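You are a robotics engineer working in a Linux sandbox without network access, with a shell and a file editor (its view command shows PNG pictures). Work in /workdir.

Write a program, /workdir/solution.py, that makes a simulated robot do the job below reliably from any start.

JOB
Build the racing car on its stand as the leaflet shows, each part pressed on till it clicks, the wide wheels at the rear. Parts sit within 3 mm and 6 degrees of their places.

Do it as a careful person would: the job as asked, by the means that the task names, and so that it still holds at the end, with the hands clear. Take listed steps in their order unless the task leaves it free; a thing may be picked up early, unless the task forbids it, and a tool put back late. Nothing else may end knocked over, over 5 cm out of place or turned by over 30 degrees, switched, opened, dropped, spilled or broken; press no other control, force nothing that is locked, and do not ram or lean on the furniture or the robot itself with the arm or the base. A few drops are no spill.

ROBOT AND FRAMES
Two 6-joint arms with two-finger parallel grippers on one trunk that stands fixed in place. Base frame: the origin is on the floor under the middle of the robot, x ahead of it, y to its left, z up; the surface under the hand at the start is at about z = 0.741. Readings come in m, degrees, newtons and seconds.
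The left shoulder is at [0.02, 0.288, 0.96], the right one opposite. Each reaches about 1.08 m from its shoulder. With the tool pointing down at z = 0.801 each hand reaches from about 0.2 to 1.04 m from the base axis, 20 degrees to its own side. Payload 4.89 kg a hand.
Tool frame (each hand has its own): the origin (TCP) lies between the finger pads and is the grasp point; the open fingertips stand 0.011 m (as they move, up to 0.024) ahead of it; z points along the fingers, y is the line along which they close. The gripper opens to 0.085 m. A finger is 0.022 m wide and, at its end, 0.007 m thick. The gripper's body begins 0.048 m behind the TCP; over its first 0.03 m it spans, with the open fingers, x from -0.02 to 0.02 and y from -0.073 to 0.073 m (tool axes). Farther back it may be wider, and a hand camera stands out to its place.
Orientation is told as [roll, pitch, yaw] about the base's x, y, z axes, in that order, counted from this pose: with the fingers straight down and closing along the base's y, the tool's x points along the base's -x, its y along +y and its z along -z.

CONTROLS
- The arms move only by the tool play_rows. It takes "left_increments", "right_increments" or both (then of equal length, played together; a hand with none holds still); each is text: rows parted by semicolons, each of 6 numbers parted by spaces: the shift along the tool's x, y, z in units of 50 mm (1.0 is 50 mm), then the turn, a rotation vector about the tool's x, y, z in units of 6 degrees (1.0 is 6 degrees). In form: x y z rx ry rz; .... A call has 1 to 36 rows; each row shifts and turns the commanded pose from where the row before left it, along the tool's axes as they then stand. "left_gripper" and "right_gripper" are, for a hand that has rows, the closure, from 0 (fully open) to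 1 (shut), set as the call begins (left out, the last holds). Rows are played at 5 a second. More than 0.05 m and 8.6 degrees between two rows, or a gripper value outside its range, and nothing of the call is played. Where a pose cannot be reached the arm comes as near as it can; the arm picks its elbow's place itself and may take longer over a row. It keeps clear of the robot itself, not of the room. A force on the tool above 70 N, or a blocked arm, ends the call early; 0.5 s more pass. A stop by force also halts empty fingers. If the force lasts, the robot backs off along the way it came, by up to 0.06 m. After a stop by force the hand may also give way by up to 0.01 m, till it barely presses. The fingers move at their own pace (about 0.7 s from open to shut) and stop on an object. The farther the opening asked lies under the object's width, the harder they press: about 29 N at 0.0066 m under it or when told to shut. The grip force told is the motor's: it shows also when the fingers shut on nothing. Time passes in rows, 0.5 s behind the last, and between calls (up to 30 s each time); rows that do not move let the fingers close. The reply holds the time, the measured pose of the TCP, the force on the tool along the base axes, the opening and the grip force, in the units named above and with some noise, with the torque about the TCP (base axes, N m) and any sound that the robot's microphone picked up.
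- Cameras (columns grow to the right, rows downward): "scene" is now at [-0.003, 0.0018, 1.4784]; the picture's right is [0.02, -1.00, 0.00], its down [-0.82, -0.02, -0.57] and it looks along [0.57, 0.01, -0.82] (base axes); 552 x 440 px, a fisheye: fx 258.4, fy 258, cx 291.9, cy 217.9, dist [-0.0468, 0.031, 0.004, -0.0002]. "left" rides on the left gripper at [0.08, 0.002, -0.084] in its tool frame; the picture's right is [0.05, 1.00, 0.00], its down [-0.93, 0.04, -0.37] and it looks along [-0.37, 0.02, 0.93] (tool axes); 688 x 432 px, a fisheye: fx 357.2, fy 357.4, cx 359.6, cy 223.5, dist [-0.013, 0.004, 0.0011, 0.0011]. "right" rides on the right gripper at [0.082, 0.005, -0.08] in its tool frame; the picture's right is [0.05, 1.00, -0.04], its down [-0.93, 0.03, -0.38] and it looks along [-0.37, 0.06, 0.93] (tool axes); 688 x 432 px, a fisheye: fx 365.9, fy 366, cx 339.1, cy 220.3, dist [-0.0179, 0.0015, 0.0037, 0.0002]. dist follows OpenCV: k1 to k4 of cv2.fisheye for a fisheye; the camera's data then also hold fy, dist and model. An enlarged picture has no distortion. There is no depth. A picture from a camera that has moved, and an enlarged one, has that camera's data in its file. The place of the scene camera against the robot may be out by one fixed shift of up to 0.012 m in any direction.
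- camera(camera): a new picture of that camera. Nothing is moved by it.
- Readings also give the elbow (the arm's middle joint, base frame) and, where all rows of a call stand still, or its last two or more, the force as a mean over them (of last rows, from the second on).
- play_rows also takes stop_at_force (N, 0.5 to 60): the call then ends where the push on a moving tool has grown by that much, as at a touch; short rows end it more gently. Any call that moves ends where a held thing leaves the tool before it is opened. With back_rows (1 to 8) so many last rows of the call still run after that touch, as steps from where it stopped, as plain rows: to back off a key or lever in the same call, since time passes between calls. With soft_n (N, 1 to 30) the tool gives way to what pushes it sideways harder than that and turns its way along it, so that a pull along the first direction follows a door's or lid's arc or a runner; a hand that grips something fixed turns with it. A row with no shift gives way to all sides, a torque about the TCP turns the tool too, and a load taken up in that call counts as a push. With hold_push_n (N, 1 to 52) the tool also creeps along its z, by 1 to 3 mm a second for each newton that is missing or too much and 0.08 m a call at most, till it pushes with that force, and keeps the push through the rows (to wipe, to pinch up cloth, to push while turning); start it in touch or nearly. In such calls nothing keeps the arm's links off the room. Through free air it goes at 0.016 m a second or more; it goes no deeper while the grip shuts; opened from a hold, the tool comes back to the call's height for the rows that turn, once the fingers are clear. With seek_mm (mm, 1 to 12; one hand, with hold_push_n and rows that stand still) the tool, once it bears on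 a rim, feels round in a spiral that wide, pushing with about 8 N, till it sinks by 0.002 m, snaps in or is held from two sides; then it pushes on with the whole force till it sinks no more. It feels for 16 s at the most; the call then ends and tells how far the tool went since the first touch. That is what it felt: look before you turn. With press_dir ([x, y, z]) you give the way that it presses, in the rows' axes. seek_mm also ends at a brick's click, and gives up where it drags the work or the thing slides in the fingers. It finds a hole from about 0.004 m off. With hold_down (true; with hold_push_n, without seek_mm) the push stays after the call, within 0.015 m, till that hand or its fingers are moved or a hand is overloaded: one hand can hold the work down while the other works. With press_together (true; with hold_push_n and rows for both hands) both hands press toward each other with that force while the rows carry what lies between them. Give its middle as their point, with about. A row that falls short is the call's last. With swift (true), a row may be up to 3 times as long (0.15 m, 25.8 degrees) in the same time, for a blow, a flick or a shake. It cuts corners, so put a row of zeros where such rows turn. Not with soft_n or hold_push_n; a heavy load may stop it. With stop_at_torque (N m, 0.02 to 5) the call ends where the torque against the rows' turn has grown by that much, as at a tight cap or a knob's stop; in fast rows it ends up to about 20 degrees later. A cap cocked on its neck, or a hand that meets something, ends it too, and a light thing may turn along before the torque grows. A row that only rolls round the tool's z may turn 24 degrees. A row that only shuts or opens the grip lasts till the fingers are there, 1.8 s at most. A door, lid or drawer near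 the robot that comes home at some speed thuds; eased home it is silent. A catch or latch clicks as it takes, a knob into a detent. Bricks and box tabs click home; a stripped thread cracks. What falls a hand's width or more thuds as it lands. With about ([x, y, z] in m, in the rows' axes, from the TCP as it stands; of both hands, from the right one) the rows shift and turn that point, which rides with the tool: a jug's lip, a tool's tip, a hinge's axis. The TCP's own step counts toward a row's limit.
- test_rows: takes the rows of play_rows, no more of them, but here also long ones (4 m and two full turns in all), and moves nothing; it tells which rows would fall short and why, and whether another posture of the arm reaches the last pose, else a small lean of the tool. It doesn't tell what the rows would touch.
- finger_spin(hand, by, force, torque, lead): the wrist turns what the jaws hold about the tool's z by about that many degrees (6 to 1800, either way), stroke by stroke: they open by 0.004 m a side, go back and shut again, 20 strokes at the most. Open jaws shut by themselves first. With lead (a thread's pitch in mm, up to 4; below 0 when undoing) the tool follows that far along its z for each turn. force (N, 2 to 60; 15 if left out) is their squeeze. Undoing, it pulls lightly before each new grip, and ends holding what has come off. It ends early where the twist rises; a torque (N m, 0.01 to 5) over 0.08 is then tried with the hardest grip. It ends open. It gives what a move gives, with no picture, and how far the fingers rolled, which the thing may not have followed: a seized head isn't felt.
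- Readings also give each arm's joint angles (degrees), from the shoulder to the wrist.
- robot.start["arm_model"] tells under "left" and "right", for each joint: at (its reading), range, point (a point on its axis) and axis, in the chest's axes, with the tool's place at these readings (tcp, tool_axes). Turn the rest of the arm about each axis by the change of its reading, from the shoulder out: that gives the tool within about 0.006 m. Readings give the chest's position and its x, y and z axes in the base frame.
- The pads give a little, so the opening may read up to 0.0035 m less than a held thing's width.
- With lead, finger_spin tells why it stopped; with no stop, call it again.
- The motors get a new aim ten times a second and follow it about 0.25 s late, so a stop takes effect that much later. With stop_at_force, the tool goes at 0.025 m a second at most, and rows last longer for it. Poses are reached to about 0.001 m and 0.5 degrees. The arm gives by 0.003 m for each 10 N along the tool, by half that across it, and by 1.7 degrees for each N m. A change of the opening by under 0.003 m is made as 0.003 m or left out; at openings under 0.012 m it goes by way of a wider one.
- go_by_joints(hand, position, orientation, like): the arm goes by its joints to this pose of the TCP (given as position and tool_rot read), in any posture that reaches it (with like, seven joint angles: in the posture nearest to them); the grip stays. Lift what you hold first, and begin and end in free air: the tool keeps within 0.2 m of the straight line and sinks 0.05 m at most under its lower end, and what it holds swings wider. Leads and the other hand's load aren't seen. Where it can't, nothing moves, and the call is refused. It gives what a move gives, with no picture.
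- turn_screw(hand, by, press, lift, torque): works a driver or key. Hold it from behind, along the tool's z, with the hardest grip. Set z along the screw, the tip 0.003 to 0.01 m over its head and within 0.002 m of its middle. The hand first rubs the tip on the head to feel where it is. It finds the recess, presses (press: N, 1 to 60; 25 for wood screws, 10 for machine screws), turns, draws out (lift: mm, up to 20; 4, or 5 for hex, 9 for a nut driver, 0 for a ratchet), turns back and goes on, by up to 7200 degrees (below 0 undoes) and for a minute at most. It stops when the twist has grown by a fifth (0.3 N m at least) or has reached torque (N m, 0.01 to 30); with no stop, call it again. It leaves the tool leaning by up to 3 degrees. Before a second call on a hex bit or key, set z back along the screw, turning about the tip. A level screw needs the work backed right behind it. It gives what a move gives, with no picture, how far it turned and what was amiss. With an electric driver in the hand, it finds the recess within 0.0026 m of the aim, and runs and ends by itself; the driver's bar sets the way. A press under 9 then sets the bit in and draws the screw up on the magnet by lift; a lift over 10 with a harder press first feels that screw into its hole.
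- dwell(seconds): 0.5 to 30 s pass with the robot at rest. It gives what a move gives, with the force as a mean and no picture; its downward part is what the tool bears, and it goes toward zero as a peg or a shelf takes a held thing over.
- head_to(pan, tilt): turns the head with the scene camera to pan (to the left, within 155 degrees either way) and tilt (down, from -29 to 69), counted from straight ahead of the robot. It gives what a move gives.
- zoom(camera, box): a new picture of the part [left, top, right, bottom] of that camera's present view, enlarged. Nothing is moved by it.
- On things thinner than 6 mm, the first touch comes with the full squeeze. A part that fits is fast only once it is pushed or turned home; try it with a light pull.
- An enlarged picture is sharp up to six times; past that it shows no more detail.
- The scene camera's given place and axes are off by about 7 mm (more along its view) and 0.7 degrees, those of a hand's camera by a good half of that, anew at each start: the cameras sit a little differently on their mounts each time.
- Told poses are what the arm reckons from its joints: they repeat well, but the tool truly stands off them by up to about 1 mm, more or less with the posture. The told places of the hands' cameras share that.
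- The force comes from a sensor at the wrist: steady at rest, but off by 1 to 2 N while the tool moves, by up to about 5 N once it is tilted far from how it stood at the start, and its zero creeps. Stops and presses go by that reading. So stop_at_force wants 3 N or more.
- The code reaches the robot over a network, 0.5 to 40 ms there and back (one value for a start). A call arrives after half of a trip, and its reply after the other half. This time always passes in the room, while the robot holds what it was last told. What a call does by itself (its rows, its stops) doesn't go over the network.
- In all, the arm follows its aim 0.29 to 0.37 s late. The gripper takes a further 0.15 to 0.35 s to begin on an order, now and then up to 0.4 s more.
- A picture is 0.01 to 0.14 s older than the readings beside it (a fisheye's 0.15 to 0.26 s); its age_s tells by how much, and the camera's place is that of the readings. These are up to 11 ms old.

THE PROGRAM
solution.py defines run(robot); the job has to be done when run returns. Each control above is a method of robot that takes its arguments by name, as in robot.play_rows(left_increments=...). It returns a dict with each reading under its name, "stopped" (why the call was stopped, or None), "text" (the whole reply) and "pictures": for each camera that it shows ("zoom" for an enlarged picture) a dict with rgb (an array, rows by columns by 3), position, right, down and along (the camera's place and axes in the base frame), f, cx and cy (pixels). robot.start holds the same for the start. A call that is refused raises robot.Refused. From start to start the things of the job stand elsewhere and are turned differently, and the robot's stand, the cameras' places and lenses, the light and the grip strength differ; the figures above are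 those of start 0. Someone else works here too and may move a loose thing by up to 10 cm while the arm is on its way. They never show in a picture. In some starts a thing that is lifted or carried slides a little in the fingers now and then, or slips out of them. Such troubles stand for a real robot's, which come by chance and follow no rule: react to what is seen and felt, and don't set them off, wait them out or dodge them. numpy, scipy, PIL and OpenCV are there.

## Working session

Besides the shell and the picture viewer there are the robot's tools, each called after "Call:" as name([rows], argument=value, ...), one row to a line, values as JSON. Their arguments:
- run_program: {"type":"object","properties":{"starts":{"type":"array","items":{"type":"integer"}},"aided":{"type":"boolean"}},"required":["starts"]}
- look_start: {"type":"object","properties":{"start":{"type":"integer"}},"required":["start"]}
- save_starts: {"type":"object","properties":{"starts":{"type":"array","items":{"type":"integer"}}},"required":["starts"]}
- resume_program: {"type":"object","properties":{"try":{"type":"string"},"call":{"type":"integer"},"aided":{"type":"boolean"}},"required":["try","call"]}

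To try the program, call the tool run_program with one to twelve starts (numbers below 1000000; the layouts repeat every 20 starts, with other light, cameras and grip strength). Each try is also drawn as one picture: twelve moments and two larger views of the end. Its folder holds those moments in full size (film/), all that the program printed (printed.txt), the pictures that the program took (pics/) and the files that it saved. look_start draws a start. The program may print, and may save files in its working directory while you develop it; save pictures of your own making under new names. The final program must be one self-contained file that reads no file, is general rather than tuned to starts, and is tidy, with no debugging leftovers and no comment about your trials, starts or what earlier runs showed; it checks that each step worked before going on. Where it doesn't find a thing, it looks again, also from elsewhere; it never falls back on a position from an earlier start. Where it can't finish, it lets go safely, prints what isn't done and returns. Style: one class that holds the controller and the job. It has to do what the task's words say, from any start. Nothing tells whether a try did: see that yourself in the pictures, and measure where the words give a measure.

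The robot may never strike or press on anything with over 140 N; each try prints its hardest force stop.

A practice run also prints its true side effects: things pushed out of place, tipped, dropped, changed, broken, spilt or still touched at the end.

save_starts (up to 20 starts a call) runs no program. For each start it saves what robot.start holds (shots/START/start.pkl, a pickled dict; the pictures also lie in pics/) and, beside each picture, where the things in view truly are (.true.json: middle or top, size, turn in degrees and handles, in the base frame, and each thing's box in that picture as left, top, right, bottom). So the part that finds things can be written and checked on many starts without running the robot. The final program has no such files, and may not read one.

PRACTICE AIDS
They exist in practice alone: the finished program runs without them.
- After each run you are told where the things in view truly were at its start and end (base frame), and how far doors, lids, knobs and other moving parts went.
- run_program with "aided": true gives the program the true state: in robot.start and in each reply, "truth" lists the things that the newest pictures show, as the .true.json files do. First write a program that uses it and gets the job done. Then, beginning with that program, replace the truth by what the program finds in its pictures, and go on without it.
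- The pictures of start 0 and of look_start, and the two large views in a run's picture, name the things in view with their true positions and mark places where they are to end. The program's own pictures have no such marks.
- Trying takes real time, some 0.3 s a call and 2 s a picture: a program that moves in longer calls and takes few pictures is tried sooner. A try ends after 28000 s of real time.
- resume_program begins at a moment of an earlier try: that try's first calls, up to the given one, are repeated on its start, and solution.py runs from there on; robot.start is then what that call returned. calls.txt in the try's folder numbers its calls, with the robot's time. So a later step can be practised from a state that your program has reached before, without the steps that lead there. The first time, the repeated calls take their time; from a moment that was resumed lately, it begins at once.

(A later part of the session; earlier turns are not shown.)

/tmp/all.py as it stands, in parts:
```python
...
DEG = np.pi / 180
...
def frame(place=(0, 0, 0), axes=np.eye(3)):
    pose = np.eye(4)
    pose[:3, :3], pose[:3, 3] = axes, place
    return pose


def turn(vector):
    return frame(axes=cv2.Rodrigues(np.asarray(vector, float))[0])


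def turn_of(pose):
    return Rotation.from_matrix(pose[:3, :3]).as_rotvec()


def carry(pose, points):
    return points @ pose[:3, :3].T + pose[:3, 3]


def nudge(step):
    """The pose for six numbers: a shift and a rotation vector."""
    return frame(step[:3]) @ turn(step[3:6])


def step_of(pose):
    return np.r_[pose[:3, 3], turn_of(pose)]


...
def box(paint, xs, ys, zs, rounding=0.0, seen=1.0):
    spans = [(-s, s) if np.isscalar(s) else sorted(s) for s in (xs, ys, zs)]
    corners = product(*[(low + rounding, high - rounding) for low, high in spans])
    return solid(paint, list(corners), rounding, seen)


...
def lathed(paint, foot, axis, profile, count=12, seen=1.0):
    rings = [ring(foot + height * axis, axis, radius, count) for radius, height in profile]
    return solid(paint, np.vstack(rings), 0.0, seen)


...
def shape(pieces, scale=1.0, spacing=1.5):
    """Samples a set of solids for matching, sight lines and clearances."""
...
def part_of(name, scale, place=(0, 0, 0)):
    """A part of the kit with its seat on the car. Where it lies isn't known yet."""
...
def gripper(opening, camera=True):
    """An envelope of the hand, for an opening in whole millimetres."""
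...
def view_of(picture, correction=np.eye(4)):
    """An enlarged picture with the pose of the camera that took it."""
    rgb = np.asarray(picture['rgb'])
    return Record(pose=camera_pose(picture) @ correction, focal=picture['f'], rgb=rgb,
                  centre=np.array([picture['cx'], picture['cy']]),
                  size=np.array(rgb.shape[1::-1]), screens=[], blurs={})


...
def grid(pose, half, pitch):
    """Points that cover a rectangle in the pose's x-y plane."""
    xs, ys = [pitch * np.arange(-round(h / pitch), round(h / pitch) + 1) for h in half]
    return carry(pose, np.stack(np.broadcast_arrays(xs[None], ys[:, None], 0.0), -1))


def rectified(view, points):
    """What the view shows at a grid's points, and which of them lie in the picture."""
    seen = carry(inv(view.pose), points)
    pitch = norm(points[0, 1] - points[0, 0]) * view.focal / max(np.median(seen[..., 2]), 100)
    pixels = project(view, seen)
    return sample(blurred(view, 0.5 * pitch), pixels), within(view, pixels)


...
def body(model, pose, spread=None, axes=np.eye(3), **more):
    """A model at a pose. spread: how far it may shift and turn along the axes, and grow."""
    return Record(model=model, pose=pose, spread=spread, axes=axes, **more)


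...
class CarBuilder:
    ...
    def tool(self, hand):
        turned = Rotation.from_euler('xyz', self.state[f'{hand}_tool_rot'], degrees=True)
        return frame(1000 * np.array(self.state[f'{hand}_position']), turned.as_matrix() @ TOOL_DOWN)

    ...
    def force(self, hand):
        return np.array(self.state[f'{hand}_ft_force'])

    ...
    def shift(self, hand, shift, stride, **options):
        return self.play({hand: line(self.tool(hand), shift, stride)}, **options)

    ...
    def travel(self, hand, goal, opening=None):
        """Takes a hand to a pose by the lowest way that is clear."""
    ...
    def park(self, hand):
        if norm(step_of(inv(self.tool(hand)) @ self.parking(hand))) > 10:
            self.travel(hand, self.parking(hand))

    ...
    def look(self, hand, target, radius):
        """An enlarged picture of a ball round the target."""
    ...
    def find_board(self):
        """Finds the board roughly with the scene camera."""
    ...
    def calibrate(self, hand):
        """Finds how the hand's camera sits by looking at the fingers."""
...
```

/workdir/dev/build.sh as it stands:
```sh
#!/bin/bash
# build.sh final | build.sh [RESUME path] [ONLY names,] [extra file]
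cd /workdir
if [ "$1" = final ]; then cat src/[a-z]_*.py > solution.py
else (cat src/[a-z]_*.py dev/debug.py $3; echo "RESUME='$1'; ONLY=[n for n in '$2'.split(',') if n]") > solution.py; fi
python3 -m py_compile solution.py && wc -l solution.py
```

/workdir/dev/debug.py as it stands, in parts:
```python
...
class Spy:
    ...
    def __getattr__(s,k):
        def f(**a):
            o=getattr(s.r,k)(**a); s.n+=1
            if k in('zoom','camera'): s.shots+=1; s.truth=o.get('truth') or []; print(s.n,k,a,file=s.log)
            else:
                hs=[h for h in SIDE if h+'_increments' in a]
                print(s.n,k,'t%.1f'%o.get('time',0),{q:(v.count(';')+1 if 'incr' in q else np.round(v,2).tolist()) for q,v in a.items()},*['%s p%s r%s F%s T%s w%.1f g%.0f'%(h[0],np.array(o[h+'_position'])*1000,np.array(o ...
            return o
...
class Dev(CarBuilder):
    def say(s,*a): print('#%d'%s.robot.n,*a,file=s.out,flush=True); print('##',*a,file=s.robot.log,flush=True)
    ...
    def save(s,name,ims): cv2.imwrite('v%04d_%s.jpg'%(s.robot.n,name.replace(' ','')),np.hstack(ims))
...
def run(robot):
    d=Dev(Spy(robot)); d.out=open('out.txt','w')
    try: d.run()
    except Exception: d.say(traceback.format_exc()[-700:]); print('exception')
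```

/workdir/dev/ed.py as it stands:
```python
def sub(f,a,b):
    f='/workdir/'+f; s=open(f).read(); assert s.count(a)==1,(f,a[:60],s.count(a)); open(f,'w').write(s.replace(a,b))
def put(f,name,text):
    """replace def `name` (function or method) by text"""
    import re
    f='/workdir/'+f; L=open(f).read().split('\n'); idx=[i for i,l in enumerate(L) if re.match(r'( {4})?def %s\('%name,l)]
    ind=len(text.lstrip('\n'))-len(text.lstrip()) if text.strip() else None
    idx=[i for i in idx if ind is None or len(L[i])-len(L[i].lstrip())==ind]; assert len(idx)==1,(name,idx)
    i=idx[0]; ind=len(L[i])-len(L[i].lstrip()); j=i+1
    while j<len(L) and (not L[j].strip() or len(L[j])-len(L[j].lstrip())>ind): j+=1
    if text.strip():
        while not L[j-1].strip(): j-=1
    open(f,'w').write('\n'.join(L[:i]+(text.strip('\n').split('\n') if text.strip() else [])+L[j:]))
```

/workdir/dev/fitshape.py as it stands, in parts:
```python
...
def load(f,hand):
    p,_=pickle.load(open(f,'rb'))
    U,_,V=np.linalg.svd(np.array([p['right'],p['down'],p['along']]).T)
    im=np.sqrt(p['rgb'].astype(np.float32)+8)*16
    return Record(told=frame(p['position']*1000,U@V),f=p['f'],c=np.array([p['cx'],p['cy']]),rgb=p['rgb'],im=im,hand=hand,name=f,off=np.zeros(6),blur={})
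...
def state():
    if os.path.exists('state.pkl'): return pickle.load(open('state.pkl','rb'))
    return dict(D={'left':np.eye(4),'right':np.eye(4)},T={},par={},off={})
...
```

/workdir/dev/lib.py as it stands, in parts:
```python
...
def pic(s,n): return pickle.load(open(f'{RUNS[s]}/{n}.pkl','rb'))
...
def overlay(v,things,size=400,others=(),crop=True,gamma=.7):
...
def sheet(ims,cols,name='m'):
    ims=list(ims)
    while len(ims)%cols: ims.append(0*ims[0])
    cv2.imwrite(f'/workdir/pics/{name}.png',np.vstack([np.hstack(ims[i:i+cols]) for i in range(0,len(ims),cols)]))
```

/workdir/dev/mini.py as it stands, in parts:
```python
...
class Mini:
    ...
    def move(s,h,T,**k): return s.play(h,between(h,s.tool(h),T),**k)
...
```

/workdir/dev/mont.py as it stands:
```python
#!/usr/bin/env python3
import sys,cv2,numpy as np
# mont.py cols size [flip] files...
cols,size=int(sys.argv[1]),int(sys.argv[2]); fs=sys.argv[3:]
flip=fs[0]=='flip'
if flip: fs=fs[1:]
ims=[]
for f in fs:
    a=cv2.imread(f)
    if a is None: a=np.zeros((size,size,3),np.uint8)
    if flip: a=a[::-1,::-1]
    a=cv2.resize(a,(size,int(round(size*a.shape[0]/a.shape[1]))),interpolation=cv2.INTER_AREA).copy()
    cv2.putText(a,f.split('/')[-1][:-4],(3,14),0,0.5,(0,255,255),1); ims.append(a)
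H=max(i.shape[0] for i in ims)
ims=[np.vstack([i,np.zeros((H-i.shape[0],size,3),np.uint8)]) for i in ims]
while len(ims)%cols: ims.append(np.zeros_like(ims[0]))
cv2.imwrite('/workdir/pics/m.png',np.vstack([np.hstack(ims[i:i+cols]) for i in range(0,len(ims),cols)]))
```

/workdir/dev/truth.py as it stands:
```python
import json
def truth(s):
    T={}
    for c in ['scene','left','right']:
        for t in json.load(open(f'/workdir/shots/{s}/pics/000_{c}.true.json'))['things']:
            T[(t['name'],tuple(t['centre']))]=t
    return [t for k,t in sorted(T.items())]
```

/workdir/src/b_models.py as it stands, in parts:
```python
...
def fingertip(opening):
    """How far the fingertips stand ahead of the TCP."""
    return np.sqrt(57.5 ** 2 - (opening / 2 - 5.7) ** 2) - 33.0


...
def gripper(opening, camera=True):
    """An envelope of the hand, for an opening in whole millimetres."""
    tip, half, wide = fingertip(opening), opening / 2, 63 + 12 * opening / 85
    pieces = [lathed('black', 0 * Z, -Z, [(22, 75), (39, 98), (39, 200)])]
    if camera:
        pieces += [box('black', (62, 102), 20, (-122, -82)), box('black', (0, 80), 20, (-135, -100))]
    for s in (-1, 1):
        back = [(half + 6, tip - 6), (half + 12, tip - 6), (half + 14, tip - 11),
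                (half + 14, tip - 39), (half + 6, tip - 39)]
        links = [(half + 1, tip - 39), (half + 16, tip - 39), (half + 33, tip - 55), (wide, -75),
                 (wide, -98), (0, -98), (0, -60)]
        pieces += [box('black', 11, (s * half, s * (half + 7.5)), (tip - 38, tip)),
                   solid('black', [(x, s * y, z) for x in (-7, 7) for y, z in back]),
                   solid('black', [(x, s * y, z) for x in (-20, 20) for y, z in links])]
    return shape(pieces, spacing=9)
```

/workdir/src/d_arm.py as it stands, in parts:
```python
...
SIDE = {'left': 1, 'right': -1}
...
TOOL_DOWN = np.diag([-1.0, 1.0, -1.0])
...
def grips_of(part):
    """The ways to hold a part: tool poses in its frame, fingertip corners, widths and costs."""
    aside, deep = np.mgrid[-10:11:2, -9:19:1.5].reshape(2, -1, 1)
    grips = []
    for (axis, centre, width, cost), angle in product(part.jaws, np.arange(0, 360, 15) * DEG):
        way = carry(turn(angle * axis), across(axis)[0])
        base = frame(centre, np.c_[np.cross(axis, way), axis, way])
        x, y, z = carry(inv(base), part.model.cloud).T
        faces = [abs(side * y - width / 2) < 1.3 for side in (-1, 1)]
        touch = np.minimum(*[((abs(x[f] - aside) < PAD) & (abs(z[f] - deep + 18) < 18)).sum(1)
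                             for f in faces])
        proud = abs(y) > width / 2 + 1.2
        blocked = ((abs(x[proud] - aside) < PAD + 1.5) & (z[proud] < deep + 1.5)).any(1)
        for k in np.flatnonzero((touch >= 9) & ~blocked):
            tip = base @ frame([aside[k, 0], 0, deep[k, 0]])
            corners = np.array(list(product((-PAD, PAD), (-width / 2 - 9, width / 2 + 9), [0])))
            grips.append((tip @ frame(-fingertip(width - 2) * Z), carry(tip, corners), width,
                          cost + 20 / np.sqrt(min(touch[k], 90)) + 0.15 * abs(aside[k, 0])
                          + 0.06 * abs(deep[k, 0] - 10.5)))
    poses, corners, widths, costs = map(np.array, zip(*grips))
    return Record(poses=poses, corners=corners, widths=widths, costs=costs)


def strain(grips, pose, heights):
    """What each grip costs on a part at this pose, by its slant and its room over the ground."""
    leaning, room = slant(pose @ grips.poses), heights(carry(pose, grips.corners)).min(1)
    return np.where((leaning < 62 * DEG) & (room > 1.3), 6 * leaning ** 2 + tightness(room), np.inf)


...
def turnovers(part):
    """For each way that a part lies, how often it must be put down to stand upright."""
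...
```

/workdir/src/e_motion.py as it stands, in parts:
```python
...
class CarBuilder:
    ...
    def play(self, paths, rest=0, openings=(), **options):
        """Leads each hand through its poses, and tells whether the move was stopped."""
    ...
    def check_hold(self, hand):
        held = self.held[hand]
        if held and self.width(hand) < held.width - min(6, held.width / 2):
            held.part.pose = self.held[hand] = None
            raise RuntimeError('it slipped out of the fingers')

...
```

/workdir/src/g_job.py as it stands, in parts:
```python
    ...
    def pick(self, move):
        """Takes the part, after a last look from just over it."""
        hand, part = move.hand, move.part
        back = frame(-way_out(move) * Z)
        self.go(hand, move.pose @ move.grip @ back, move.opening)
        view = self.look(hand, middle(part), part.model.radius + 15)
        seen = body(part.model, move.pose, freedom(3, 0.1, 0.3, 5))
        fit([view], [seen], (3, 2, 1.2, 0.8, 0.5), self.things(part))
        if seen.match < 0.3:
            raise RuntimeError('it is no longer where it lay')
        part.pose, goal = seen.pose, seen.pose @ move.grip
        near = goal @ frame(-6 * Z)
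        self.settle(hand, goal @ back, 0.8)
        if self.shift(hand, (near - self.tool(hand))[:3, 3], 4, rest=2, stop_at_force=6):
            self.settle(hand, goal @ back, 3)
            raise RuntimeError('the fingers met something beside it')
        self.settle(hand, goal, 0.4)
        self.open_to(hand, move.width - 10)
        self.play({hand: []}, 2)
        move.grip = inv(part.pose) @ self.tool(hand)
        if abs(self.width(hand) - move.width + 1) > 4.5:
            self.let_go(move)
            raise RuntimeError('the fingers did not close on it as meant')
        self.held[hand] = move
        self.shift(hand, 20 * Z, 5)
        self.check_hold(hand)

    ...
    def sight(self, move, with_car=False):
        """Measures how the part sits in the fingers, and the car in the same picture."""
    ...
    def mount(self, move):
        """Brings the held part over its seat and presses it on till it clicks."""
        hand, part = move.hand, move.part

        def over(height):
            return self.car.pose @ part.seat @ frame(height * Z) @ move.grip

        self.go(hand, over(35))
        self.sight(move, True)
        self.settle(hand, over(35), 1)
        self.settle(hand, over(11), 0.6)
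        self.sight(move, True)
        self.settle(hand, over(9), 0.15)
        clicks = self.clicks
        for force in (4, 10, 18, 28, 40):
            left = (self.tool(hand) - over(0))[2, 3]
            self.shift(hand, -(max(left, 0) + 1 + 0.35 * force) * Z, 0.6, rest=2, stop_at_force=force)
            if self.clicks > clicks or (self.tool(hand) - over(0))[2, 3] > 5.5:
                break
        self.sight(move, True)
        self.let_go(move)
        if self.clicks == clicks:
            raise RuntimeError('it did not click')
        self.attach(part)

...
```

```bash
cd /workdir/dev && python3 - <<'EOF'
from ed import *
sub('src/d_arm.py','proud = abs(y) > width / 2 + 1.2','proud = (abs(y) > width / 2 + 1.2) & (abs(y) < width / 2 + 20)')
sub('src/d_arm.py','touch >= 9','touch >= 6')
EOF
python3 -c "
from lib import *
for n in ('wing','hoop','radiator','dashboard'):
    p=part_of(n,.94); g=p.grips=grips_of(p); print(n,*['%s:%.0f'%(l[2,:3].round(1)+0,c) for l,c in zip(p.lies,turnovers(p))][:6])
    l=max(p.lies,key=lambda l:l[2,0]); f=lambda p:p[...,2]; c=g.costs+strain(g,l,f)+strain(g,p.lies[0],f)
    for k in np.argsort(c)[:3]: print('  ',round(c[k],1),round(g.costs[k],1),round(g.widths[k]),g.poses[k][:3,2],g.corners[k][[0,2]][:,[0,2]].ravel())
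"; ./build.sh "" radiator,seat
```

```text
wing [0. 0. 1.]:0 [ 0.  -0.7  0.7]:1 [0.  0.7 0.7]:1 [-1.   0.   0.1]:1 [1.  0.  0.1]:1 [ 0.2  0.  -1. ]:2
   16.3 8.2 9 [-0.71  0.   -0.71] [19.32  3.73  3.76 19.28]
   17.3 9.4 9 [-0.71  0.   -0.71] [20.38  4.79  4.82 20.34]
   17.5 9.9 9 [-0.71  0.   -0.71] [21.44  5.85  5.88 21.4 ]
hoop [0. 0. 1.]:0 [-1.  0.  0.]:inf [1. 0. 0.]:inf [ 0.  -1.  -0.1]:1 [ 0.   1.  -0.1]:1
   inf 7.2 37 [-1.  0.  0.] [-1.5  12.84 -1.5  34.84]
   inf 7.1 37 [-1.  0.  0.] [-3.   12.84 -3.   34.84]
   inf 7.0 37 [-1.  0.  0.] [-4.5  12.84 -4.5  34.84]
radiator [0. 0. 1.]:0 [1. 0. 0.]:1 [-1.  0.  0.]:1 [0. 1. 0.]:1 [ 0. -1.  0.]:1 [ 0.  0. -1.]:2
   19.6 8.5 24 [-0.5   0.   -0.87] [16.97  2.92 -2.08 13.92]
   20.1 8.2 24 [-0.5   0.   -0.87] [15.24  3.92 -3.81 14.92]
   20.2 7.5 24 [-0.5   0.   -0.87] [16.22  1.62 -2.83 12.62]
dashboard [0. 0. 1.]:0 [-0.8  0.   0.6]:1 [-1.  0.  0.]:1 [1. 0. 0.]:1 [0. 1. 0.]:1 [ 0. -1.  0.]:1
   15.9 5.8 39 [-0.71  0.   -0.71] [11.32  7.49 -4.24 23.05]
   16.1 6.7 39 [-0.71  0.   -0.71] [12.38  8.56 -3.18 24.11]
   16.1 5.6 39 [-0.87  0.   -0.5 ] [ 7.69  6.22 -3.31 25.27]
1654 solution.py
```

Call:
run_program(starts=[0], aided=true)

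```text
start 0: the program ran to its end; ended at 142 s after 66 calls; force stops 0; side effects: racer tub is still touched; racer radiator is still touched; picture: runs/011_start0/film.png
truly, at the start (base frame, m): racing car chassis middle [0.76, -0.008, 0.78], turned -111.0 degrees; copper radiator middle [0.755, 0.157, 0.758], turned -70.0 degrees; green nose cowl middle [0.918, 0.237, 0.766], turned -92.0 degrees; tan racing seat middle [0.838, 0.307, 0.773], turned -155.0 degrees; black dashboard middle [0.566, 0.197, 0.751], turned -129.0 degrees; silver roll hoop middle [0.704, 0.258, 0.783], turned 52.0 degrees; racing engine middle [0.846, -0.246, 0.769], turned 172.0 degrees; gold intake block middle [0.725, -0.272, 0.764], turned -121.0 degrees; grey gearbox middle [0.804, -0.383, 0.766], turned 155.0 degrees; yellow rear wing middle [0.732, -0.374, 0.768], turned -42.0 degrees; front racing wheel middle [0.642, 0.179, 0.776], turned 96.0 degrees; front racing wheel middle [0.641, 0.069, 0.776], turned 161.0 degrees; rear racing wheel middle [0.629, -0.139, 0.778], turned 97.0 degrees; rear racing wheel middle [0.608, -0.24, 0.778], turned 85.0 degrees; blue project board middle [0.75, -0.038, 0.751], turned -94.0 degrees
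truly, at the end (base frame, m): racing car chassis middle [0.763, -0.006, 0.791], turned -110.0 degrees; copper radiator middle [0.783, 0.232, 0.767], turned -90.0 degrees; green nose cowl middle [0.918, 0.237, 0.766], turned -92.0 degrees; tan racing seat middle [0.838, 0.307, 0.773], turned -155.0 degrees; black dashboard middle [0.566, 0.197, 0.751], turned -129.0 degrees; silver roll hoop middle [0.704, 0.258, 0.783], turned 52.0 degrees; racing engine middle [0.846, -0.246, 0.769], turned 172.0 degrees; gold intake block middle [0.725, -0.272, 0.764], turned -121.0 degrees; grey gearbox middle [0.804, -0.383, 0.766], turned 155.0 degrees; yellow rear wing middle [0.732, -0.374, 0.768], turned -42.0 degrees; front racing wheel middle [0.642, 0.179, 0.776], turned 96.0 degrees; front racing wheel middle [0.641, 0.069, 0.776], turned 161.0 degrees; rear racing wheel middle [0.629, -0.139, 0.778], turned 97.0 degrees; rear racing wheel middle [0.608, -0.24, 0.778], turned 85.0 degrees; blue project board middle [0.75, -0.038, 0.751], turned -94.0 degrees; racing car leaflet middle [1.037, -0.112, 0.874], turned -93.0 degrees
exception
```

```bash
cd /workdir/runs/011_start0 && cat out.txt; tail -32 log.txt | grep -v zoom | cut -c1-330; ls *.jpg
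```

```text
#42 survey scale 0.9262 car [ 759.77   -7.4   752.75 -110.5 ] bumps 280 missing []
#42 snap t64 cpu47
#49 inspect radiator [754. 157. 758.] up [1.   0.   0.01] moved 0.6 2 [ 0.7  0.5 -0.3] m0.53
#49 pick radiator left w24.1+8 tip [ 2.   0.  13.2] z [-0.87  0.   -0.5 ] x [-0.5  0.   0.9] slant 29 60
#59   held w24.2 fix [ 0.01  0.31 -0.62  0.18 -0.01  0.  ] match 0.85
#62   sight grip [ 0.11 -0.21  0.1  -0.26  0.   -0.11] car [0. 0. 0. 0.] at  m [0.85 0.66]
#66 ^
  File "solution.py", line 1580, in run
    self.build_in(part)
    ~~~~~~~~~~~~~^^^^^^
  File "solution.py", line 1643, in build_in
    if not p.mounted and (not ONLY or p.name in ONLY): super().build_in(p)
                                                       ~~~~~~~~~~~~~~~~^^^
  File "solution.py", line 1566, in build_in
    self.put_down(move)
    ~~~~~~~~~~~~~^^^^^^
  File "solution.py", line 1504, in put_down
    self.settle(hand, frame(5 * Z) @ move.goal @ move.grip, 0.8)
    ~~~~~~~~~~~^^^^^^^^^^^^^^^^^^^^^^^^^^^^^^^^^^^^^^^^^^^^^^^^^
  File "solution.py", line 1138, in settle
    raise RuntimeError('the hand fell short of its pose')
RuntimeError: the hand fell short of its pose

54 play_rows t124.5 {'left_increments': 3} l p[749.  173.4 781.7] r[  0.2 -29.3 -69.8] F[-0.2 -0.1  0.2] T[-0.03 -0.02  0.03] w32.4 g0  ["left joints allow a turn about the tool's z of: [100.0, -240.0]"]
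55 play_rows t125.7 {'left_increments': 3} l p[748.  173.6 781.7] r[  0.2 -29.3 -70.3] F[-0.1 -0.3  0.1] T[0.   0.02 0.03] w32.8 g0  ["left joints allow a turn about the tool's z of: [100.0, -240.0]"]
56 play_rows t126.9 {'left_increments': 3} l p[748.9 172.6 780.8] r[ -0.6 -29.6 -69.9] F[ 0.1 -0.5  0.3] T[0.05 0.05 0.01] w32.4 g0  ["left joints allow a turn about the tool's z of: [100.0, -240.0]"]
57 play_rows t128.6 {'left_increments': 3, 'left_gripper': 0.83} l p[748.9 172.5 780.8] r[ -0.6 -29.6 -69.9] F[ 0.  -0.6  0.2] T[0.05 0.03 0.02] w24.2 g27  ["left joints allow a turn about the tool's z of: [100.0, -240.0]"]
58 play_rows t129.6 {'left_increments': 2} l p[748.9 172.5 780.8] r[ -0.6 -29.6 -69.9] F[ 0.  -0.6  0.2] T[0.05 0.05 0.02] w24.2 g28  ["left joints allow a turn about the tool's z of: [100.0, -240.0]"]
59 play_rows t131.0 {'left_increments': 4} l p[748.8 172.7 800.7] r[ -0.6 -29.6 -69.9] F[ 0.1 -0.4 -0.4] T[0.01 0.03 0.  ] w24.2 g27  ["left joints allow a turn about the tool's z of: [100.0, -240.0]"]
##   held w24.2 fix [ 0.01  0.31 -0.62  0.18 -0.01  0.  ] match 0.85
60 play_rows t131.9 {'left_increments': 1} l p[748.7 172.7 807.9] r[ -0.6 -29.6 -69.9] F[ 0.  -0.3 -0.2] T[ 0.    0.   -0.01] w24.2 g27  ["left joints allow a turn about the tool's z of: [100.0, -240.0]"]
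61 play_rows t136.3 {'left_increments': 19} l p[781.3 207.6 791.8] r[ -0.4  60.  -89.6] F[ 1.2 -0.7  0.3] T[0.06 0.06 0.09] w24.2 g27  ["left joints allow a turn about the tool's z of: [120.0, -220.0]"]
##   sight grip [ 0.11 -0.21  0.1  -0.26  0.   -0.11] car [0. 0. 0. 0.] at  m [0.85 0.66]
63 play_rows t137.9 {'left_increments': 4} l p[782.9 206.3 786.5] r[  0.1  57.8 -89.8] F[2.2 2.4 8.3] T[-0.73  0.02  0.2 ] w24.2 g28  ["left joints allow a turn about the tool's z of: [120.0, -220.0]"]
64 play_rows t139.2 {'left_increments': 3} l p[781.8 206.6 786.8] r[  1.2  58.2 -88.8] F[-6.3  5.7 25.8] T[-2.37 -0.06 -0.68] w24.2 g27  ["left joints allow a turn about the tool's z of: [120.0, -220.0]"]
65 play_rows t140.4 {'left_increments': 3} l p[783.3 209.1 785.1] r[ -0.3  58.7 -90. ] F[ 2.2  6.5 26.5] T[-2.51 -0.02  0.1 ] w24.2 g27  ["left joints allow a turn about the tool's z of: [120.0, -220.0]"]
66 play_rows t141.6 {'left_increments': 3} l p[783.2 209.6 784.5] r[  0.7  58.9 -88.8] F[ 3.  13.2 32.4] T[-3.13 -0.02  0.26] w24.2 g27  ["left joints allow a turn about the tool's z of: [120.0, -220.0]"]
## ^
  File "solution.py", line 1580, in run
    self.build_in(part)
    ~~~~~~~~~~~~~^^^^^^
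  File "solution.py", line 1643, in build_in
    if not p.mounted and (not ONLY or p.name in ONLY): super().build_in(p)
                                                       ~~~~~~~~~~~~~~~~^^^
  File "solution.py", line 1566, in build_in
    self.put_down(move)
    ~~~~~~~~~~~~~^^^^^^
  File "solution.py", line 1504, in put_down
    self.settle(hand, frame(5 * Z) @ move.goal @ move.grip, 0.8)
    ~~~~~~~~~~~^^^^^^^^^^^^^^^^^^^^^^^^^^^^^^^^^^^^^^^^^^^^^^^^^
  File "solution.py", line 1138, in settle
    raise RuntimeError('the hand fell short of its pose')
RuntimeError: the hand fell short of its pose

v0049_in_radiator.jpg
v0062_si_radiator.jpg
```

```bash
cd /workdir/runs/011_start0 && ls film; sed -i "s/'left_','right_','time'/'left','right','time'/" ../../dev/debug.py; sed -n '/^49/,/^54/p' log.txt | grep play_rows | cut -c1-130; cd ../../dev; python3 mont.py 2 500 $(ls ../runs/011_start0/film/* | tail -2)
```

```text
00_0s.png
01_5s.png
02_20s.png
03_25s.png
04_32s.png
05_55s.png
06_64s.png
07_105s.png
08_114s.png
09_120s.png
10_136s.png
11_142s.png
50 play_rows t120.1 {'left_increments': 25, 'left_gripper': 0.62} l p[745.4 180.6 796. ] r[ -0.6 -29.6 -69.9] F[-0.1 -0.7  0.3] T[
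52 play_rows t122.0 {'left_increments': 5, 'stop_at_force': 6} l p[747.  175.7 785.9] r[ -0.6 -29.6 -69.9] F[ 0.1 -0.1  0.4] T[0.0
53 play_rows t123.2 {'left_increments': 3} l p[749.  173.4 781.7] r[  0.2 -29.3 -69.8] F[-0.2 -0.3  0.4] T[0.01 0.   0.05] w32.4 g
54 play_rows t124.5 {'left_increments': 3} l p[749.  173.4 781.7] r[  0.2 -29.3 -69.8] F[-0.2 -0.1  0.2] T[-0.03 -0.02  0.03] w32.
```

View /workdir/pics/m.png

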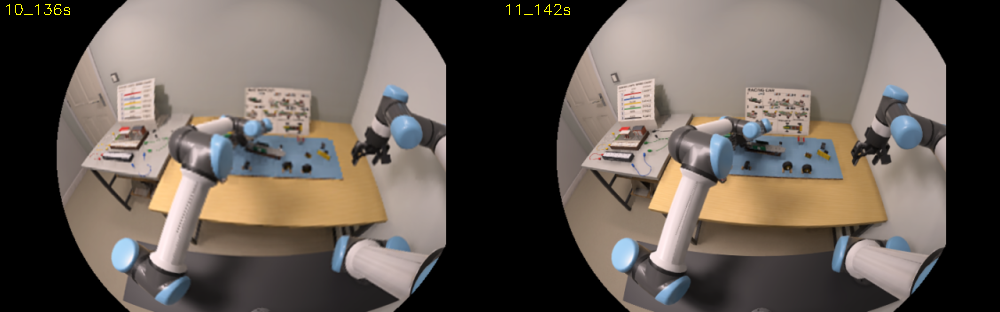

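```bash
cd /workdir/dev; python3 -c "
import cv2
a=cv2.imread('../runs/011_start0/film.png'); print(a.shape); h=a.shape[0]; a=a[int(h*.6):]; cv2.imwrite('../pics/m.png',cv2.resize(a,None,fx=1000/a.shape[1],fy=1000/a.shape[1],interpolation=cv2.INTER_AREA))"; ls ../runs/011_start0 ../runs/011_start0/pics | head -20 | tr '\n' ' '
```

```text
(1000, 1280, 3)
../runs/011_start0: calls.txt film film.png log.txt out.txt pics printed.txt snap42.pkl solution.py v0049_in_radiator.jpg v0062_si_radiator.jpg  ../runs/011_start0/pics: 000_left.json 000_left.png 000_right.json 000_right.png 000_scene.json 000_scene.png 
```

View /workdir/pics/m.png

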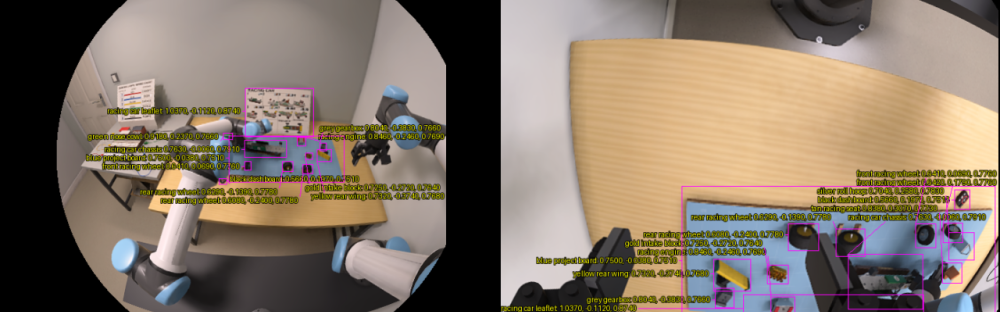

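```bash
cd /workdir/dev; cat > x_probe.py <<'EOF'
def run(robot):
    d=Dev(Spy(robot)); d.out=open('out.txt','w'); h='left'
    d.park('right'); T=frame([470,150,800],TOOL_DOWN); d.travel(h,T)
    def P(): return np.array(d.state[h+'_position'])*1000
    def R(): return np.array(d.state[h+'_tool_rot'])
    def row(r): d.state=d.robot.play_rows(left_increments=r+'; 0 0 0 0 0 0; 0 0 0 0 0 0')
    for k in range(9): row('0.005 0.005 0.005 0 0 0'); d.say(P())
    for k in range(5): row('-0.005 -0.005 -0.005 0 0 0'); d.say(P())
    for k in range(9): row('0 0 0 0.025 0.025 0.025'); d.say(P(),R())
    d.travel(h,frame([470,150,770],TOOL_DOWN)); d.shift(h,-30*Z,1,stop_at_force=4); d.say('touch',P(),d.force(h),d.state['stopped'])
    for t in (66,72,78):
        T=frame([440,150,800])@turn(Z*-15*DEG)@turn(Y*t*DEG)@frame(axes=TOOL_DOWN); d.travel(h,frame([440,150,830],d.tool(h)[:3,:3])); d.travel(h,T)
        if t==66:
            d.travel('right',frame([560,-130,900])@turn(X*55*DEG)@frame(axes=TOOL_DOWN)); v=d.look('right',carry(d.tool(h),-70*Z),130); v.screens=[]
            d.save('side',[overlay(v,[body(gripper(85),d.tool(h))],600,crop=False,gamma=.5)])
        d.shift(h,-60*Z,1,stop_at_force=10); d.say('touch',t,P(),R(),d.force(h),d.state['left_torque'],d.state['stopped'])
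        d.shift(h,-3*Z,1,rest=2); d.say('  more',t,P(),R(),d.force(h),d.state['left_torque'])
        d.shift(h,30*Z,10)
EOF
./build.sh "" "" dev/x_probe.py
```

```text
1672 solution.py
```

Call:
run_program(starts=[0], aided=true)

```text
start 0: the program ran to its end; ended at 87 s after 45 calls; force stops 0; side effects: none; picture: runs/012_start0/film.png
truly, at the start (base frame, m): racing car chassis middle [0.76, -0.008, 0.78], turned -111.0 degrees; copper radiator middle [0.755, 0.157, 0.758], turned -70.0 degrees; green nose cowl middle [0.918, 0.237, 0.766], turned -92.0 degrees; tan racing seat middle [0.838, 0.307, 0.773], turned -155.0 degrees; black dashboard middle [0.566, 0.197, 0.751], turned -129.0 degrees; silver roll hoop middle [0.704, 0.258, 0.783], turned 52.0 degrees; racing engine middle [0.846, -0.246, 0.769], turned 172.0 degrees; gold intake block middle [0.725, -0.272, 0.764], turned -121.0 degrees; grey gearbox middle [0.804, -0.383, 0.766], turned 155.0 degrees; yellow rear wing middle [0.732, -0.374, 0.768], turned -42.0 degrees; front racing wheel middle [0.642, 0.179, 0.776], turned 96.0 degrees; front racing wheel middle [0.641, 0.069, 0.776], turned 161.0 degrees; rear racing wheel middle [0.629, -0.139, 0.778], turned 97.0 degrees; rear racing wheel middle [0.608, -0.24, 0.778], turned 85.0 degrees; blue project board middle [0.75, -0.038, 0.751], turned -94.0 degrees
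truly, at the end (base frame, m): racing car chassis middle [0.76, -0.008, 0.78], turned -111.0 degrees; copper radiator middle [0.755, 0.157, 0.758], turned -70.0 degrees; green nose cowl middle [0.918, 0.237, 0.766], turned -92.0 degrees; tan racing seat middle [0.838, 0.307, 0.773], turned -155.0 degrees; black dashboard middle [0.566, 0.197, 0.751], turned -129.0 degrees; silver roll hoop middle [0.704, 0.258, 0.783], turned 52.0 degrees; racing engine middle [0.846, -0.246, 0.769], turned 172.0 degrees; gold intake block middle [0.725, -0.272, 0.764], turned -121.0 degrees; grey gearbox middle [0.804, -0.383, 0.766], turned 155.0 degrees; yellow rear wing middle [0.732, -0.374, 0.768], turned -42.0 degrees; front racing wheel middle [0.642, 0.179, 0.776], turned 96.0 degrees; front racing wheel middle [0.639, 0.069, 0.776], turned 157.0 degrees; rear racing wheel middle [0.629, -0.139, 0.778], turned 97.0 degrees; rear racing wheel middle [0.608, -0.24, 0.778], turned 85.0 degrees; blue project board middle [0.75, -0.038, 0.751], turned -94.0 degrees
```

```bash
cd /workdir/runs/012_start0 && cat out.txt; python3 ../../dev/mont.py 1 600 *side.jpg
```

```text
#3 [470.  150.8 800.1]
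#4 [470.  150.8 800.1]
#5 [470.  150.8 800.1]
#6 [469.6 151.7 799.1]
#7 [468.8 151.5 799. ]
#8 [468.8 151.5 799. ]
#9 [468.8 151.5 799. ]
#10 [468.8 151.5 799. ]
#11 [468.8 152.7 798.2]
#12 [468.8 152.7 798.2]
#13 [468.9 151.7 799.3]
#14 [468.9 151.7 799.3]
#15 [468.9 151.7 799.3]
#16 [468.9 151.7 799.3]
#17 [468.9 151.7 799.3] [0. 0. 0.]
#18 [468.8 150.8 799.1] [-0.4  0.4 -0.4]
#19 [468.8 150.8 799.1] [-0.4  0.4 -0.4]
#20 [468.8 150.8 799.1] [-0.4  0.4 -0.4]
#21 [469.  150.9 799.1] [-0.8  0.7 -0.9]
#22 [468.9 150.9 799.1] [-0.8  0.7 -0.9]
#23 [468.9 150.9 799.1] [-0.8  0.7 -0.9]
#24 [469.  150.9 799.1] [-1.3  1.2 -1.4]
#25 [469.  150.9 799.1] [-1.3  1.2 -1.4]
#27 touch [470.4 150.7 752. ] [-0.1  0.3  0.4] stopped in row 21 (left hand): the force on the tool changed by as much as was asked; the commanded pose now lies on the row's line, as far along as the tool got
#33 touch 66 [440.2 150.1 755.6] [  0.1  65.9 -14.9] [3.4 3.  1.6] [-0.21, 0.15, 0.52] stopped in row 14 (left hand): the force on the tool changed by as much as was asked; the commanded pose now lies on the row's line, as far along as the tool got
#34   more 66 [440.1 150.1 755.5] [  0.1  65.9 -14.9] [ 2.4  3.6 11.6] [-0.23, 0.1, 0.52]
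#38 touch 72 [441.2 149.6 765. ] [  0.   71.6 -15.4] [3.8 3.6 0.4] [-0.12, 0.12, 0.62] stopped in row 36 (left hand): the force on the tool changed by as much as was asked; the commanded pose now lies on the row's line, as far along as the tool got
#39   more 72 [441.5 149.5 764.8] [ -0.1  71.5 -15.4] [0.7 3.8 9.3] [-0.19, -0.69, 0.65]
#43 touch 78 [445.7 149.1 782.5] [  0.8  76.5 -14.2] [3.9 3.5 0.6] [-0.07, 0.07, 0.61] stopped in row 27 (left hand): the arm was blocked (hand on something outside); the commanded pose is now the measured one
#44   more 78 [446.7 148.8 781.3] [  0.8  76.3 -14.2] [3.5 3.6 0.7] [-0.09, 0.03, 0.61]
```

View /workdir/pics/m.png

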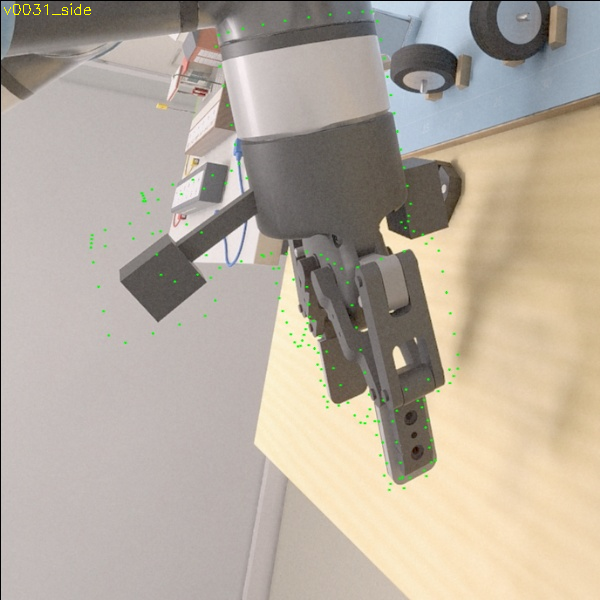

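```bash
cd /workdir/dev; python3 - <<'EOF'
from ed import *
sub('src/b_models.py',"pieces = [lathed('black', 0 * Z, -Z, [(22, 75), (39, 98), (39, 200)])]","pieces = [lathed('black', 0 * Z, -Z, [(41, 79), (41, 290)]), box('black', (-60, 0), 18, (-112, -77))]")
EOF
cat > x_probe.py <<'EOF'
def run(robot):
    d=Dev(Spy(robot)); d.out=open('out.txt','w'); h='left'; ims=[]
    d.park('left'); d.park('right'); d.find_board(); d.calibrate('right')
    d.travel('right',frame([660,-140,1040])@turn(X*62*DEG)@frame(axes=TOOL_DOWN))
    for yaw in (10,100,-80):
        d.travel(h,frame([540,170,1000])@turn(Z*yaw*DEG)@frame(axes=TOOL_DOWN)); v=d.look('right',carry(d.tool(h),-80*Z),130); v.screens=[]
        ims.append(overlay(v,[body(gripper(85),d.tool(h))],400,gamma=.5))
    d.save('side',ims)
EOF
./build.sh "" "" dev/x_probe.py
```

```text
1662 solution.py
```

Call:
run_program(starts=[0], aided=true)

```text
start 0: the program ran to its end; ended at 25 s after 14 calls; force stops 0; side effects: none; picture: runs/013_start0/film.png
truly, at the start (base frame, m): racing car chassis middle [0.76, -0.008, 0.78], turned -111.0 degrees; copper radiator middle [0.755, 0.157, 0.758], turned -70.0 degrees; green nose cowl middle [0.918, 0.237, 0.766], turned -92.0 degrees; tan racing seat middle [0.838, 0.307, 0.773], turned -155.0 degrees; black dashboard middle [0.566, 0.197, 0.751], turned -129.0 degrees; silver roll hoop middle [0.704, 0.258, 0.783], turned 52.0 degrees; racing engine middle [0.846, -0.246, 0.769], turned 172.0 degrees; gold intake block middle [0.725, -0.272, 0.764], turned -121.0 degrees; grey gearbox middle [0.804, -0.383, 0.766], turned 155.0 degrees; yellow rear wing middle [0.732, -0.374, 0.768], turned -42.0 degrees; front racing wheel middle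 [0.642, 0.179, 0.776], turned 96.0 degrees; front racing wheel middle [0.641, 0.069, 0.776], turned 161.0 degrees; rear racing wheel middle [0.629, -0.139, 0.778], turned 97.0 degrees; rear racing wheel middle [0.608, -0.24, 0.778], turned 85.0 degrees; blue project board middle [0.75, -0.038, 0.751], turned -94.0 degrees
truly, at the end (base frame, m): racing car chassis middle [0.76, -0.008, 0.78], turned -111.0 degrees; copper radiator middle [0.755, 0.157, 0.758], turned -70.0 degrees; green nose cowl middle [0.918, 0.237, 0.766], turned -92.0 degrees; tan racing seat middle [0.838, 0.307, 0.773], turned -155.0 degrees; black dashboard middle [0.566, 0.197, 0.751], turned -129.0 degrees; silver roll hoop middle [0.704, 0.258, 0.783], turned 52.0 degrees; racing engine middle [0.846, -0.246, 0.769], turned 172.0 degrees; gold intake block middle [0.725, -0.272, 0.764], turned -121.0 degrees; grey gearbox middle [0.804, -0.383, 0.766], turned 155.0 degrees; yellow rear wing middle [0.732, -0.374, 0.768], turned -42.0 degrees; front racing wheel middle [0.642, 0.179, 0.776], turned 96.0 degrees; front racing wheel middle [0.641, 0.069, 0.776], turned 161.0 degrees; rear racing wheel middle [0.629, -0.139, 0.778], turned 97.0 degrees; rear racing wheel middle [0.608, -0.24, 0.778], turned 85.0 degrees; blue project board middle [0.75, -0.038, 0.751], turned -94.0 degrees; racing car leaflet middle [1.037, -0.112, 0.874], turned -93.0 degrees
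```

```bash
cd /workdir/runs/013_start0 && cat out.txt; python3 ../../dev/mont.py 1 1200 *side.jpg
```

```text
(no output)
```

View /workdir/pics/m.png

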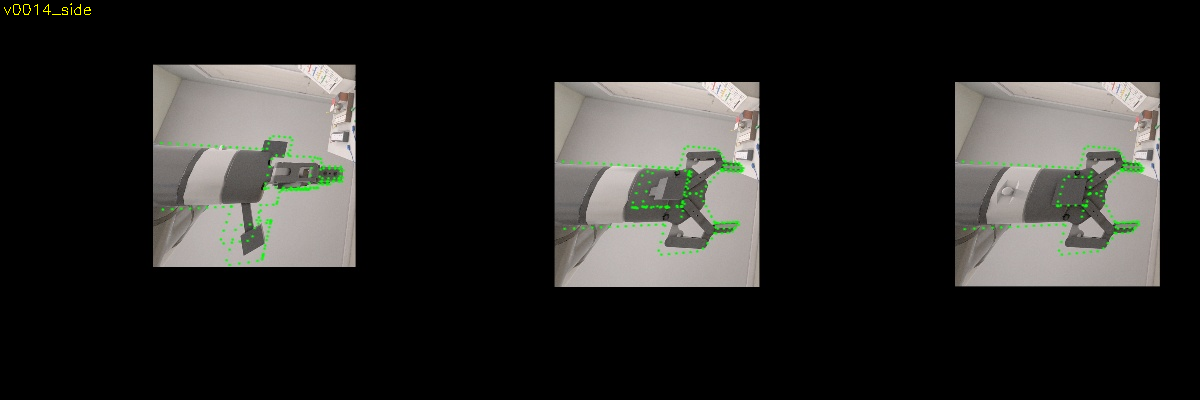

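```bash
cd /workdir/dev; cat >> lib.py <<'EOF'
def shot(run,k,corr=np.eye(4)):
    f=sorted(glob.glob(glob.glob('/workdir/runs/%s*'%run)[0]+'/pics/*zoom*.png'))[k]; j=json.load(open(f[:-4]+'.json')); j['rgb']=cv2.imread(f)[:,:,::-1]; return view_of(j,corr)
EOF
ls ../runs/013_start0/pics | tail -10 | tr '\n' ' '; python3 -c "
from lib import *
S=pickle.load(open('../runs/011_start0/snap42.pkl','rb')); ims=[]
for k,yaw,R in ((-3,10,np.c_[X,Z,-Y]),(-2,100,np.c_[Y,Z,X])):
    v=shot('013',k,S['corrections']['right']); T=frame([540,170,1000])@turn(Z*yaw*DEG)@frame(axes=TOOL_DOWN)
    im=np.ascontiguousarray((rectified(v,grid(T@frame(-70*Z,R),(110,90),.4))[0][...,::-1]*1.2).clip(0,255).astype(np.uint8))
    for x in range(-100,101,20):
        for z in range(-160,21,20): cv2.circle(im,(int((x+110)/.4),int((z+160)/.4)),1+2*(x==0 and z==0),(0,0,255),-1)
    ims.append(im)
sheet(ims,2)"
```

```text
006_zoom.json 006_zoom.png 008_zoom.json 008_zoom.png 012_zoom.json 012_zoom.png 015_zoom.json 015_zoom.png 018_zoom.json 018_zoom.png 
```

View /workdir/pics/m.png

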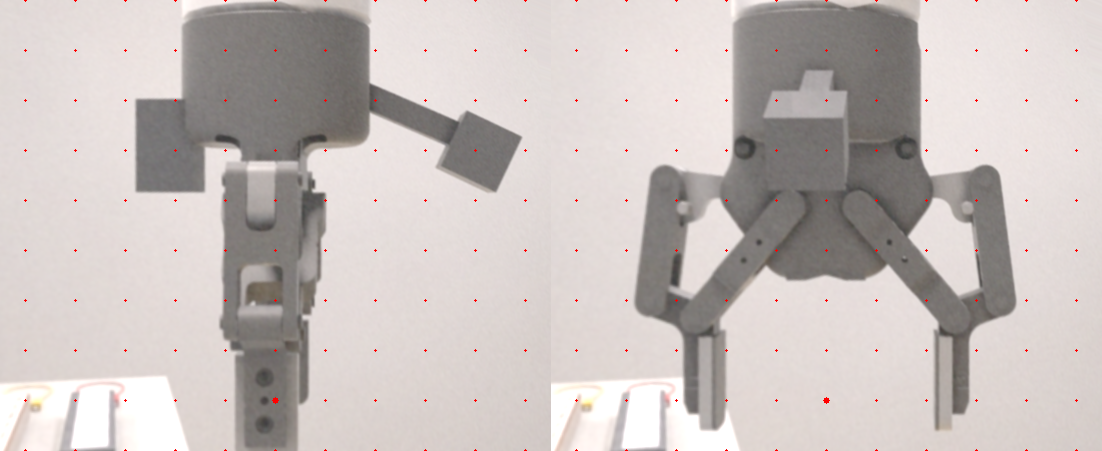

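```bash
cd /workdir/dev; python3 - <<'EOF'
from ed import *
sub('src/b_models.py',"pieces = [lathed('black', 0 * Z, -Z, [(41, 79), (41, 290)]), box('black', (-60, 0), 18, (-112, -77))]","pieces = [lathed('black', 0 * Z, -Z, [(40, 100), (44, 290)]),\n              box('black', (-57, 0), 20, (-122, -81))]")
sub('src/b_models.py',"(0, -98), (0, -60)]","(0, -98), (0, -48)]")
sub('src/b_models.py',"box('black', (62, 102), 20, (-122, -82)), box('black', (0, 80), 20, (-135, -100))","box('black', (58, 106), 24, (-124, -76)), box('black', (0, 80), 20, (-132, -98))")
EOF
python3 -c "
from lib import *
ims=[]
for s in (21,22,24,27):
  for h in SIDE:
    v=view_of(pic(s,'board')[0]); T=frame([400,SIDE[h]*380,1060],TOOL_DOWN); b=body(shape([box('black',(-57,-28),20,(-122,-81)),box('black', (58, 106), 24, (-124, -76))],spacing=6),T)
    ims.append(overlay(v,[b],220,gamma=.45))
sheet(ims,4)"
```

```text
(no output)
```

View /workdir/pics/m.png

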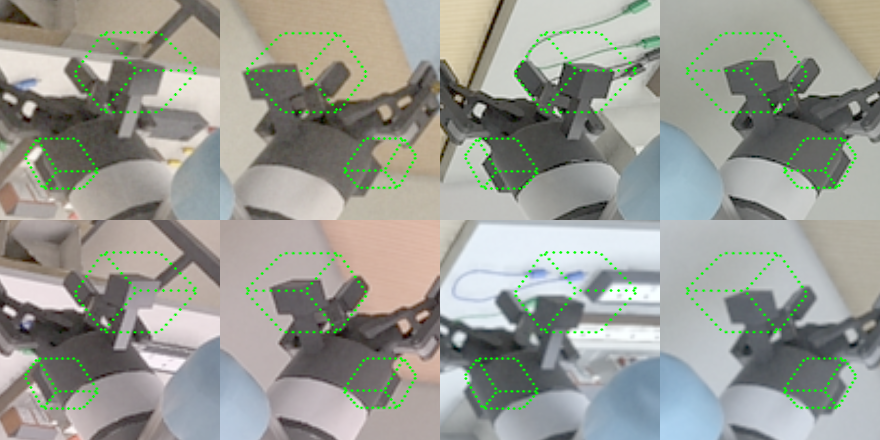

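```bash
cd /workdir/dev; python3 - <<'EOF'
from ed import *
sub('src/b_models.py',"(-57, 0), 20,","(-57, 0), 24,")
put('src/e_motion.py','settle','''
    def settle(self, hand, goal, tolerance=0.6, point=0 * Z):
        """Goes the short way to a pose, so that this point of the tool's frame comes out right.

        The motors' aim moves in whole millimetres, so the corrections do too.
        """
        for count in range(5):
            start = self.tool(hand)
            askew = norm(turn_of(inv(start) @ goal)) > (0.5 + 0.2 * count + 0.1 * tolerance) * DEG
            turned = frame(start[:3, 3], goal[:3, :3]) if askew else start
            miss = carry(goal, point) - carry(turned, point)
            if not askew and abs(miss).max() < tolerance + 0.05 * count:
                return
            step = step_of(inv(start) @ frame(miss.round()) @ turned)
            shares = np.linspace(0, 1, 2 + int(max(norm(miss) / 4, norm(step[3:]) / 0.08)))[1:]
            stopped = self.play({hand: [start @ nudge(share * step) for share in shares]}, rest=2,
                                stop_at_force=6)
            self.check_hold(hand)
            if stopped:
                raise RuntimeError('the hand met something')
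        if norm(miss) > tolerance + 1.5:
            raise RuntimeError('the hand fell short of its pose')
''')
sub('src/g_job.py','''        near = goal @ frame(-6 * Z)
        self.settle(hand, goal @ back, 0.8)
        if self.shift(hand, (near - self.tool(hand))[:3, 3], 4, rest=2, stop_at_force=6):
            self.settle(hand, goal @ back, 3)
            raise RuntimeError('the fingers met something beside it')
        self.settle(hand, goal, 0.4)
''','''        self.settle(hand, goal @ back, 1.2)
        self.settle(hand, goal, point=fingertip(move.width) * Z)
''')
sub('src/g_job.py','''        self.settle(hand, over(35), 1)
        self.settle(hand, over(11), 0.6)
        self.sight(move, True)
        self.settle(hand, over(9), 0.15)
''','''        self.settle(hand, over(35), 1)
        self.settle(hand, over(10), 1)
        self.sight(move, True)
        self.settle(hand, over(10), point=inv(move.grip)[:3, 3])
''')
sub('dev/debug.py',"o.get('stopped') or ''","(o.get('stopped') or '').replace('the force on the tool changed by as much as was asked','force').split('; the commanded')[0]")
sub('dev/debug.py',"{q:(v.count(';')+1 if 'incr' in q else np.round(v,2).tolist()) for q,v in a.items()}","*['%s=%s'%(q[:6],v.count(';')+1 if 'incr' in q else np.round(v,2).tolist()) for q,v in a.items()]")
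sub('dev/debug.py',"print(s.n,k,'t%.1f'%o.get('time',0)","print(s.n,k[:4],'t%.0f'%o.get('time',0)")
sub('dev/debug.py',"d.say(traceback.format_exc()[-700:])","d.say(*['%s:%d'%(f.name,f.lineno) for f in traceback.extract_tb(e.__traceback__)][2:],repr(e))")
sub('dev/debug.py',"except Exception:","except Exception as e:")
EOF
./build.sh /workdir/runs/011_start0/snap42.pkl radiator,seat,dashboard,engine,hoop,intake,gearbox,wing,nose
```

```text
1659 solution.py
```

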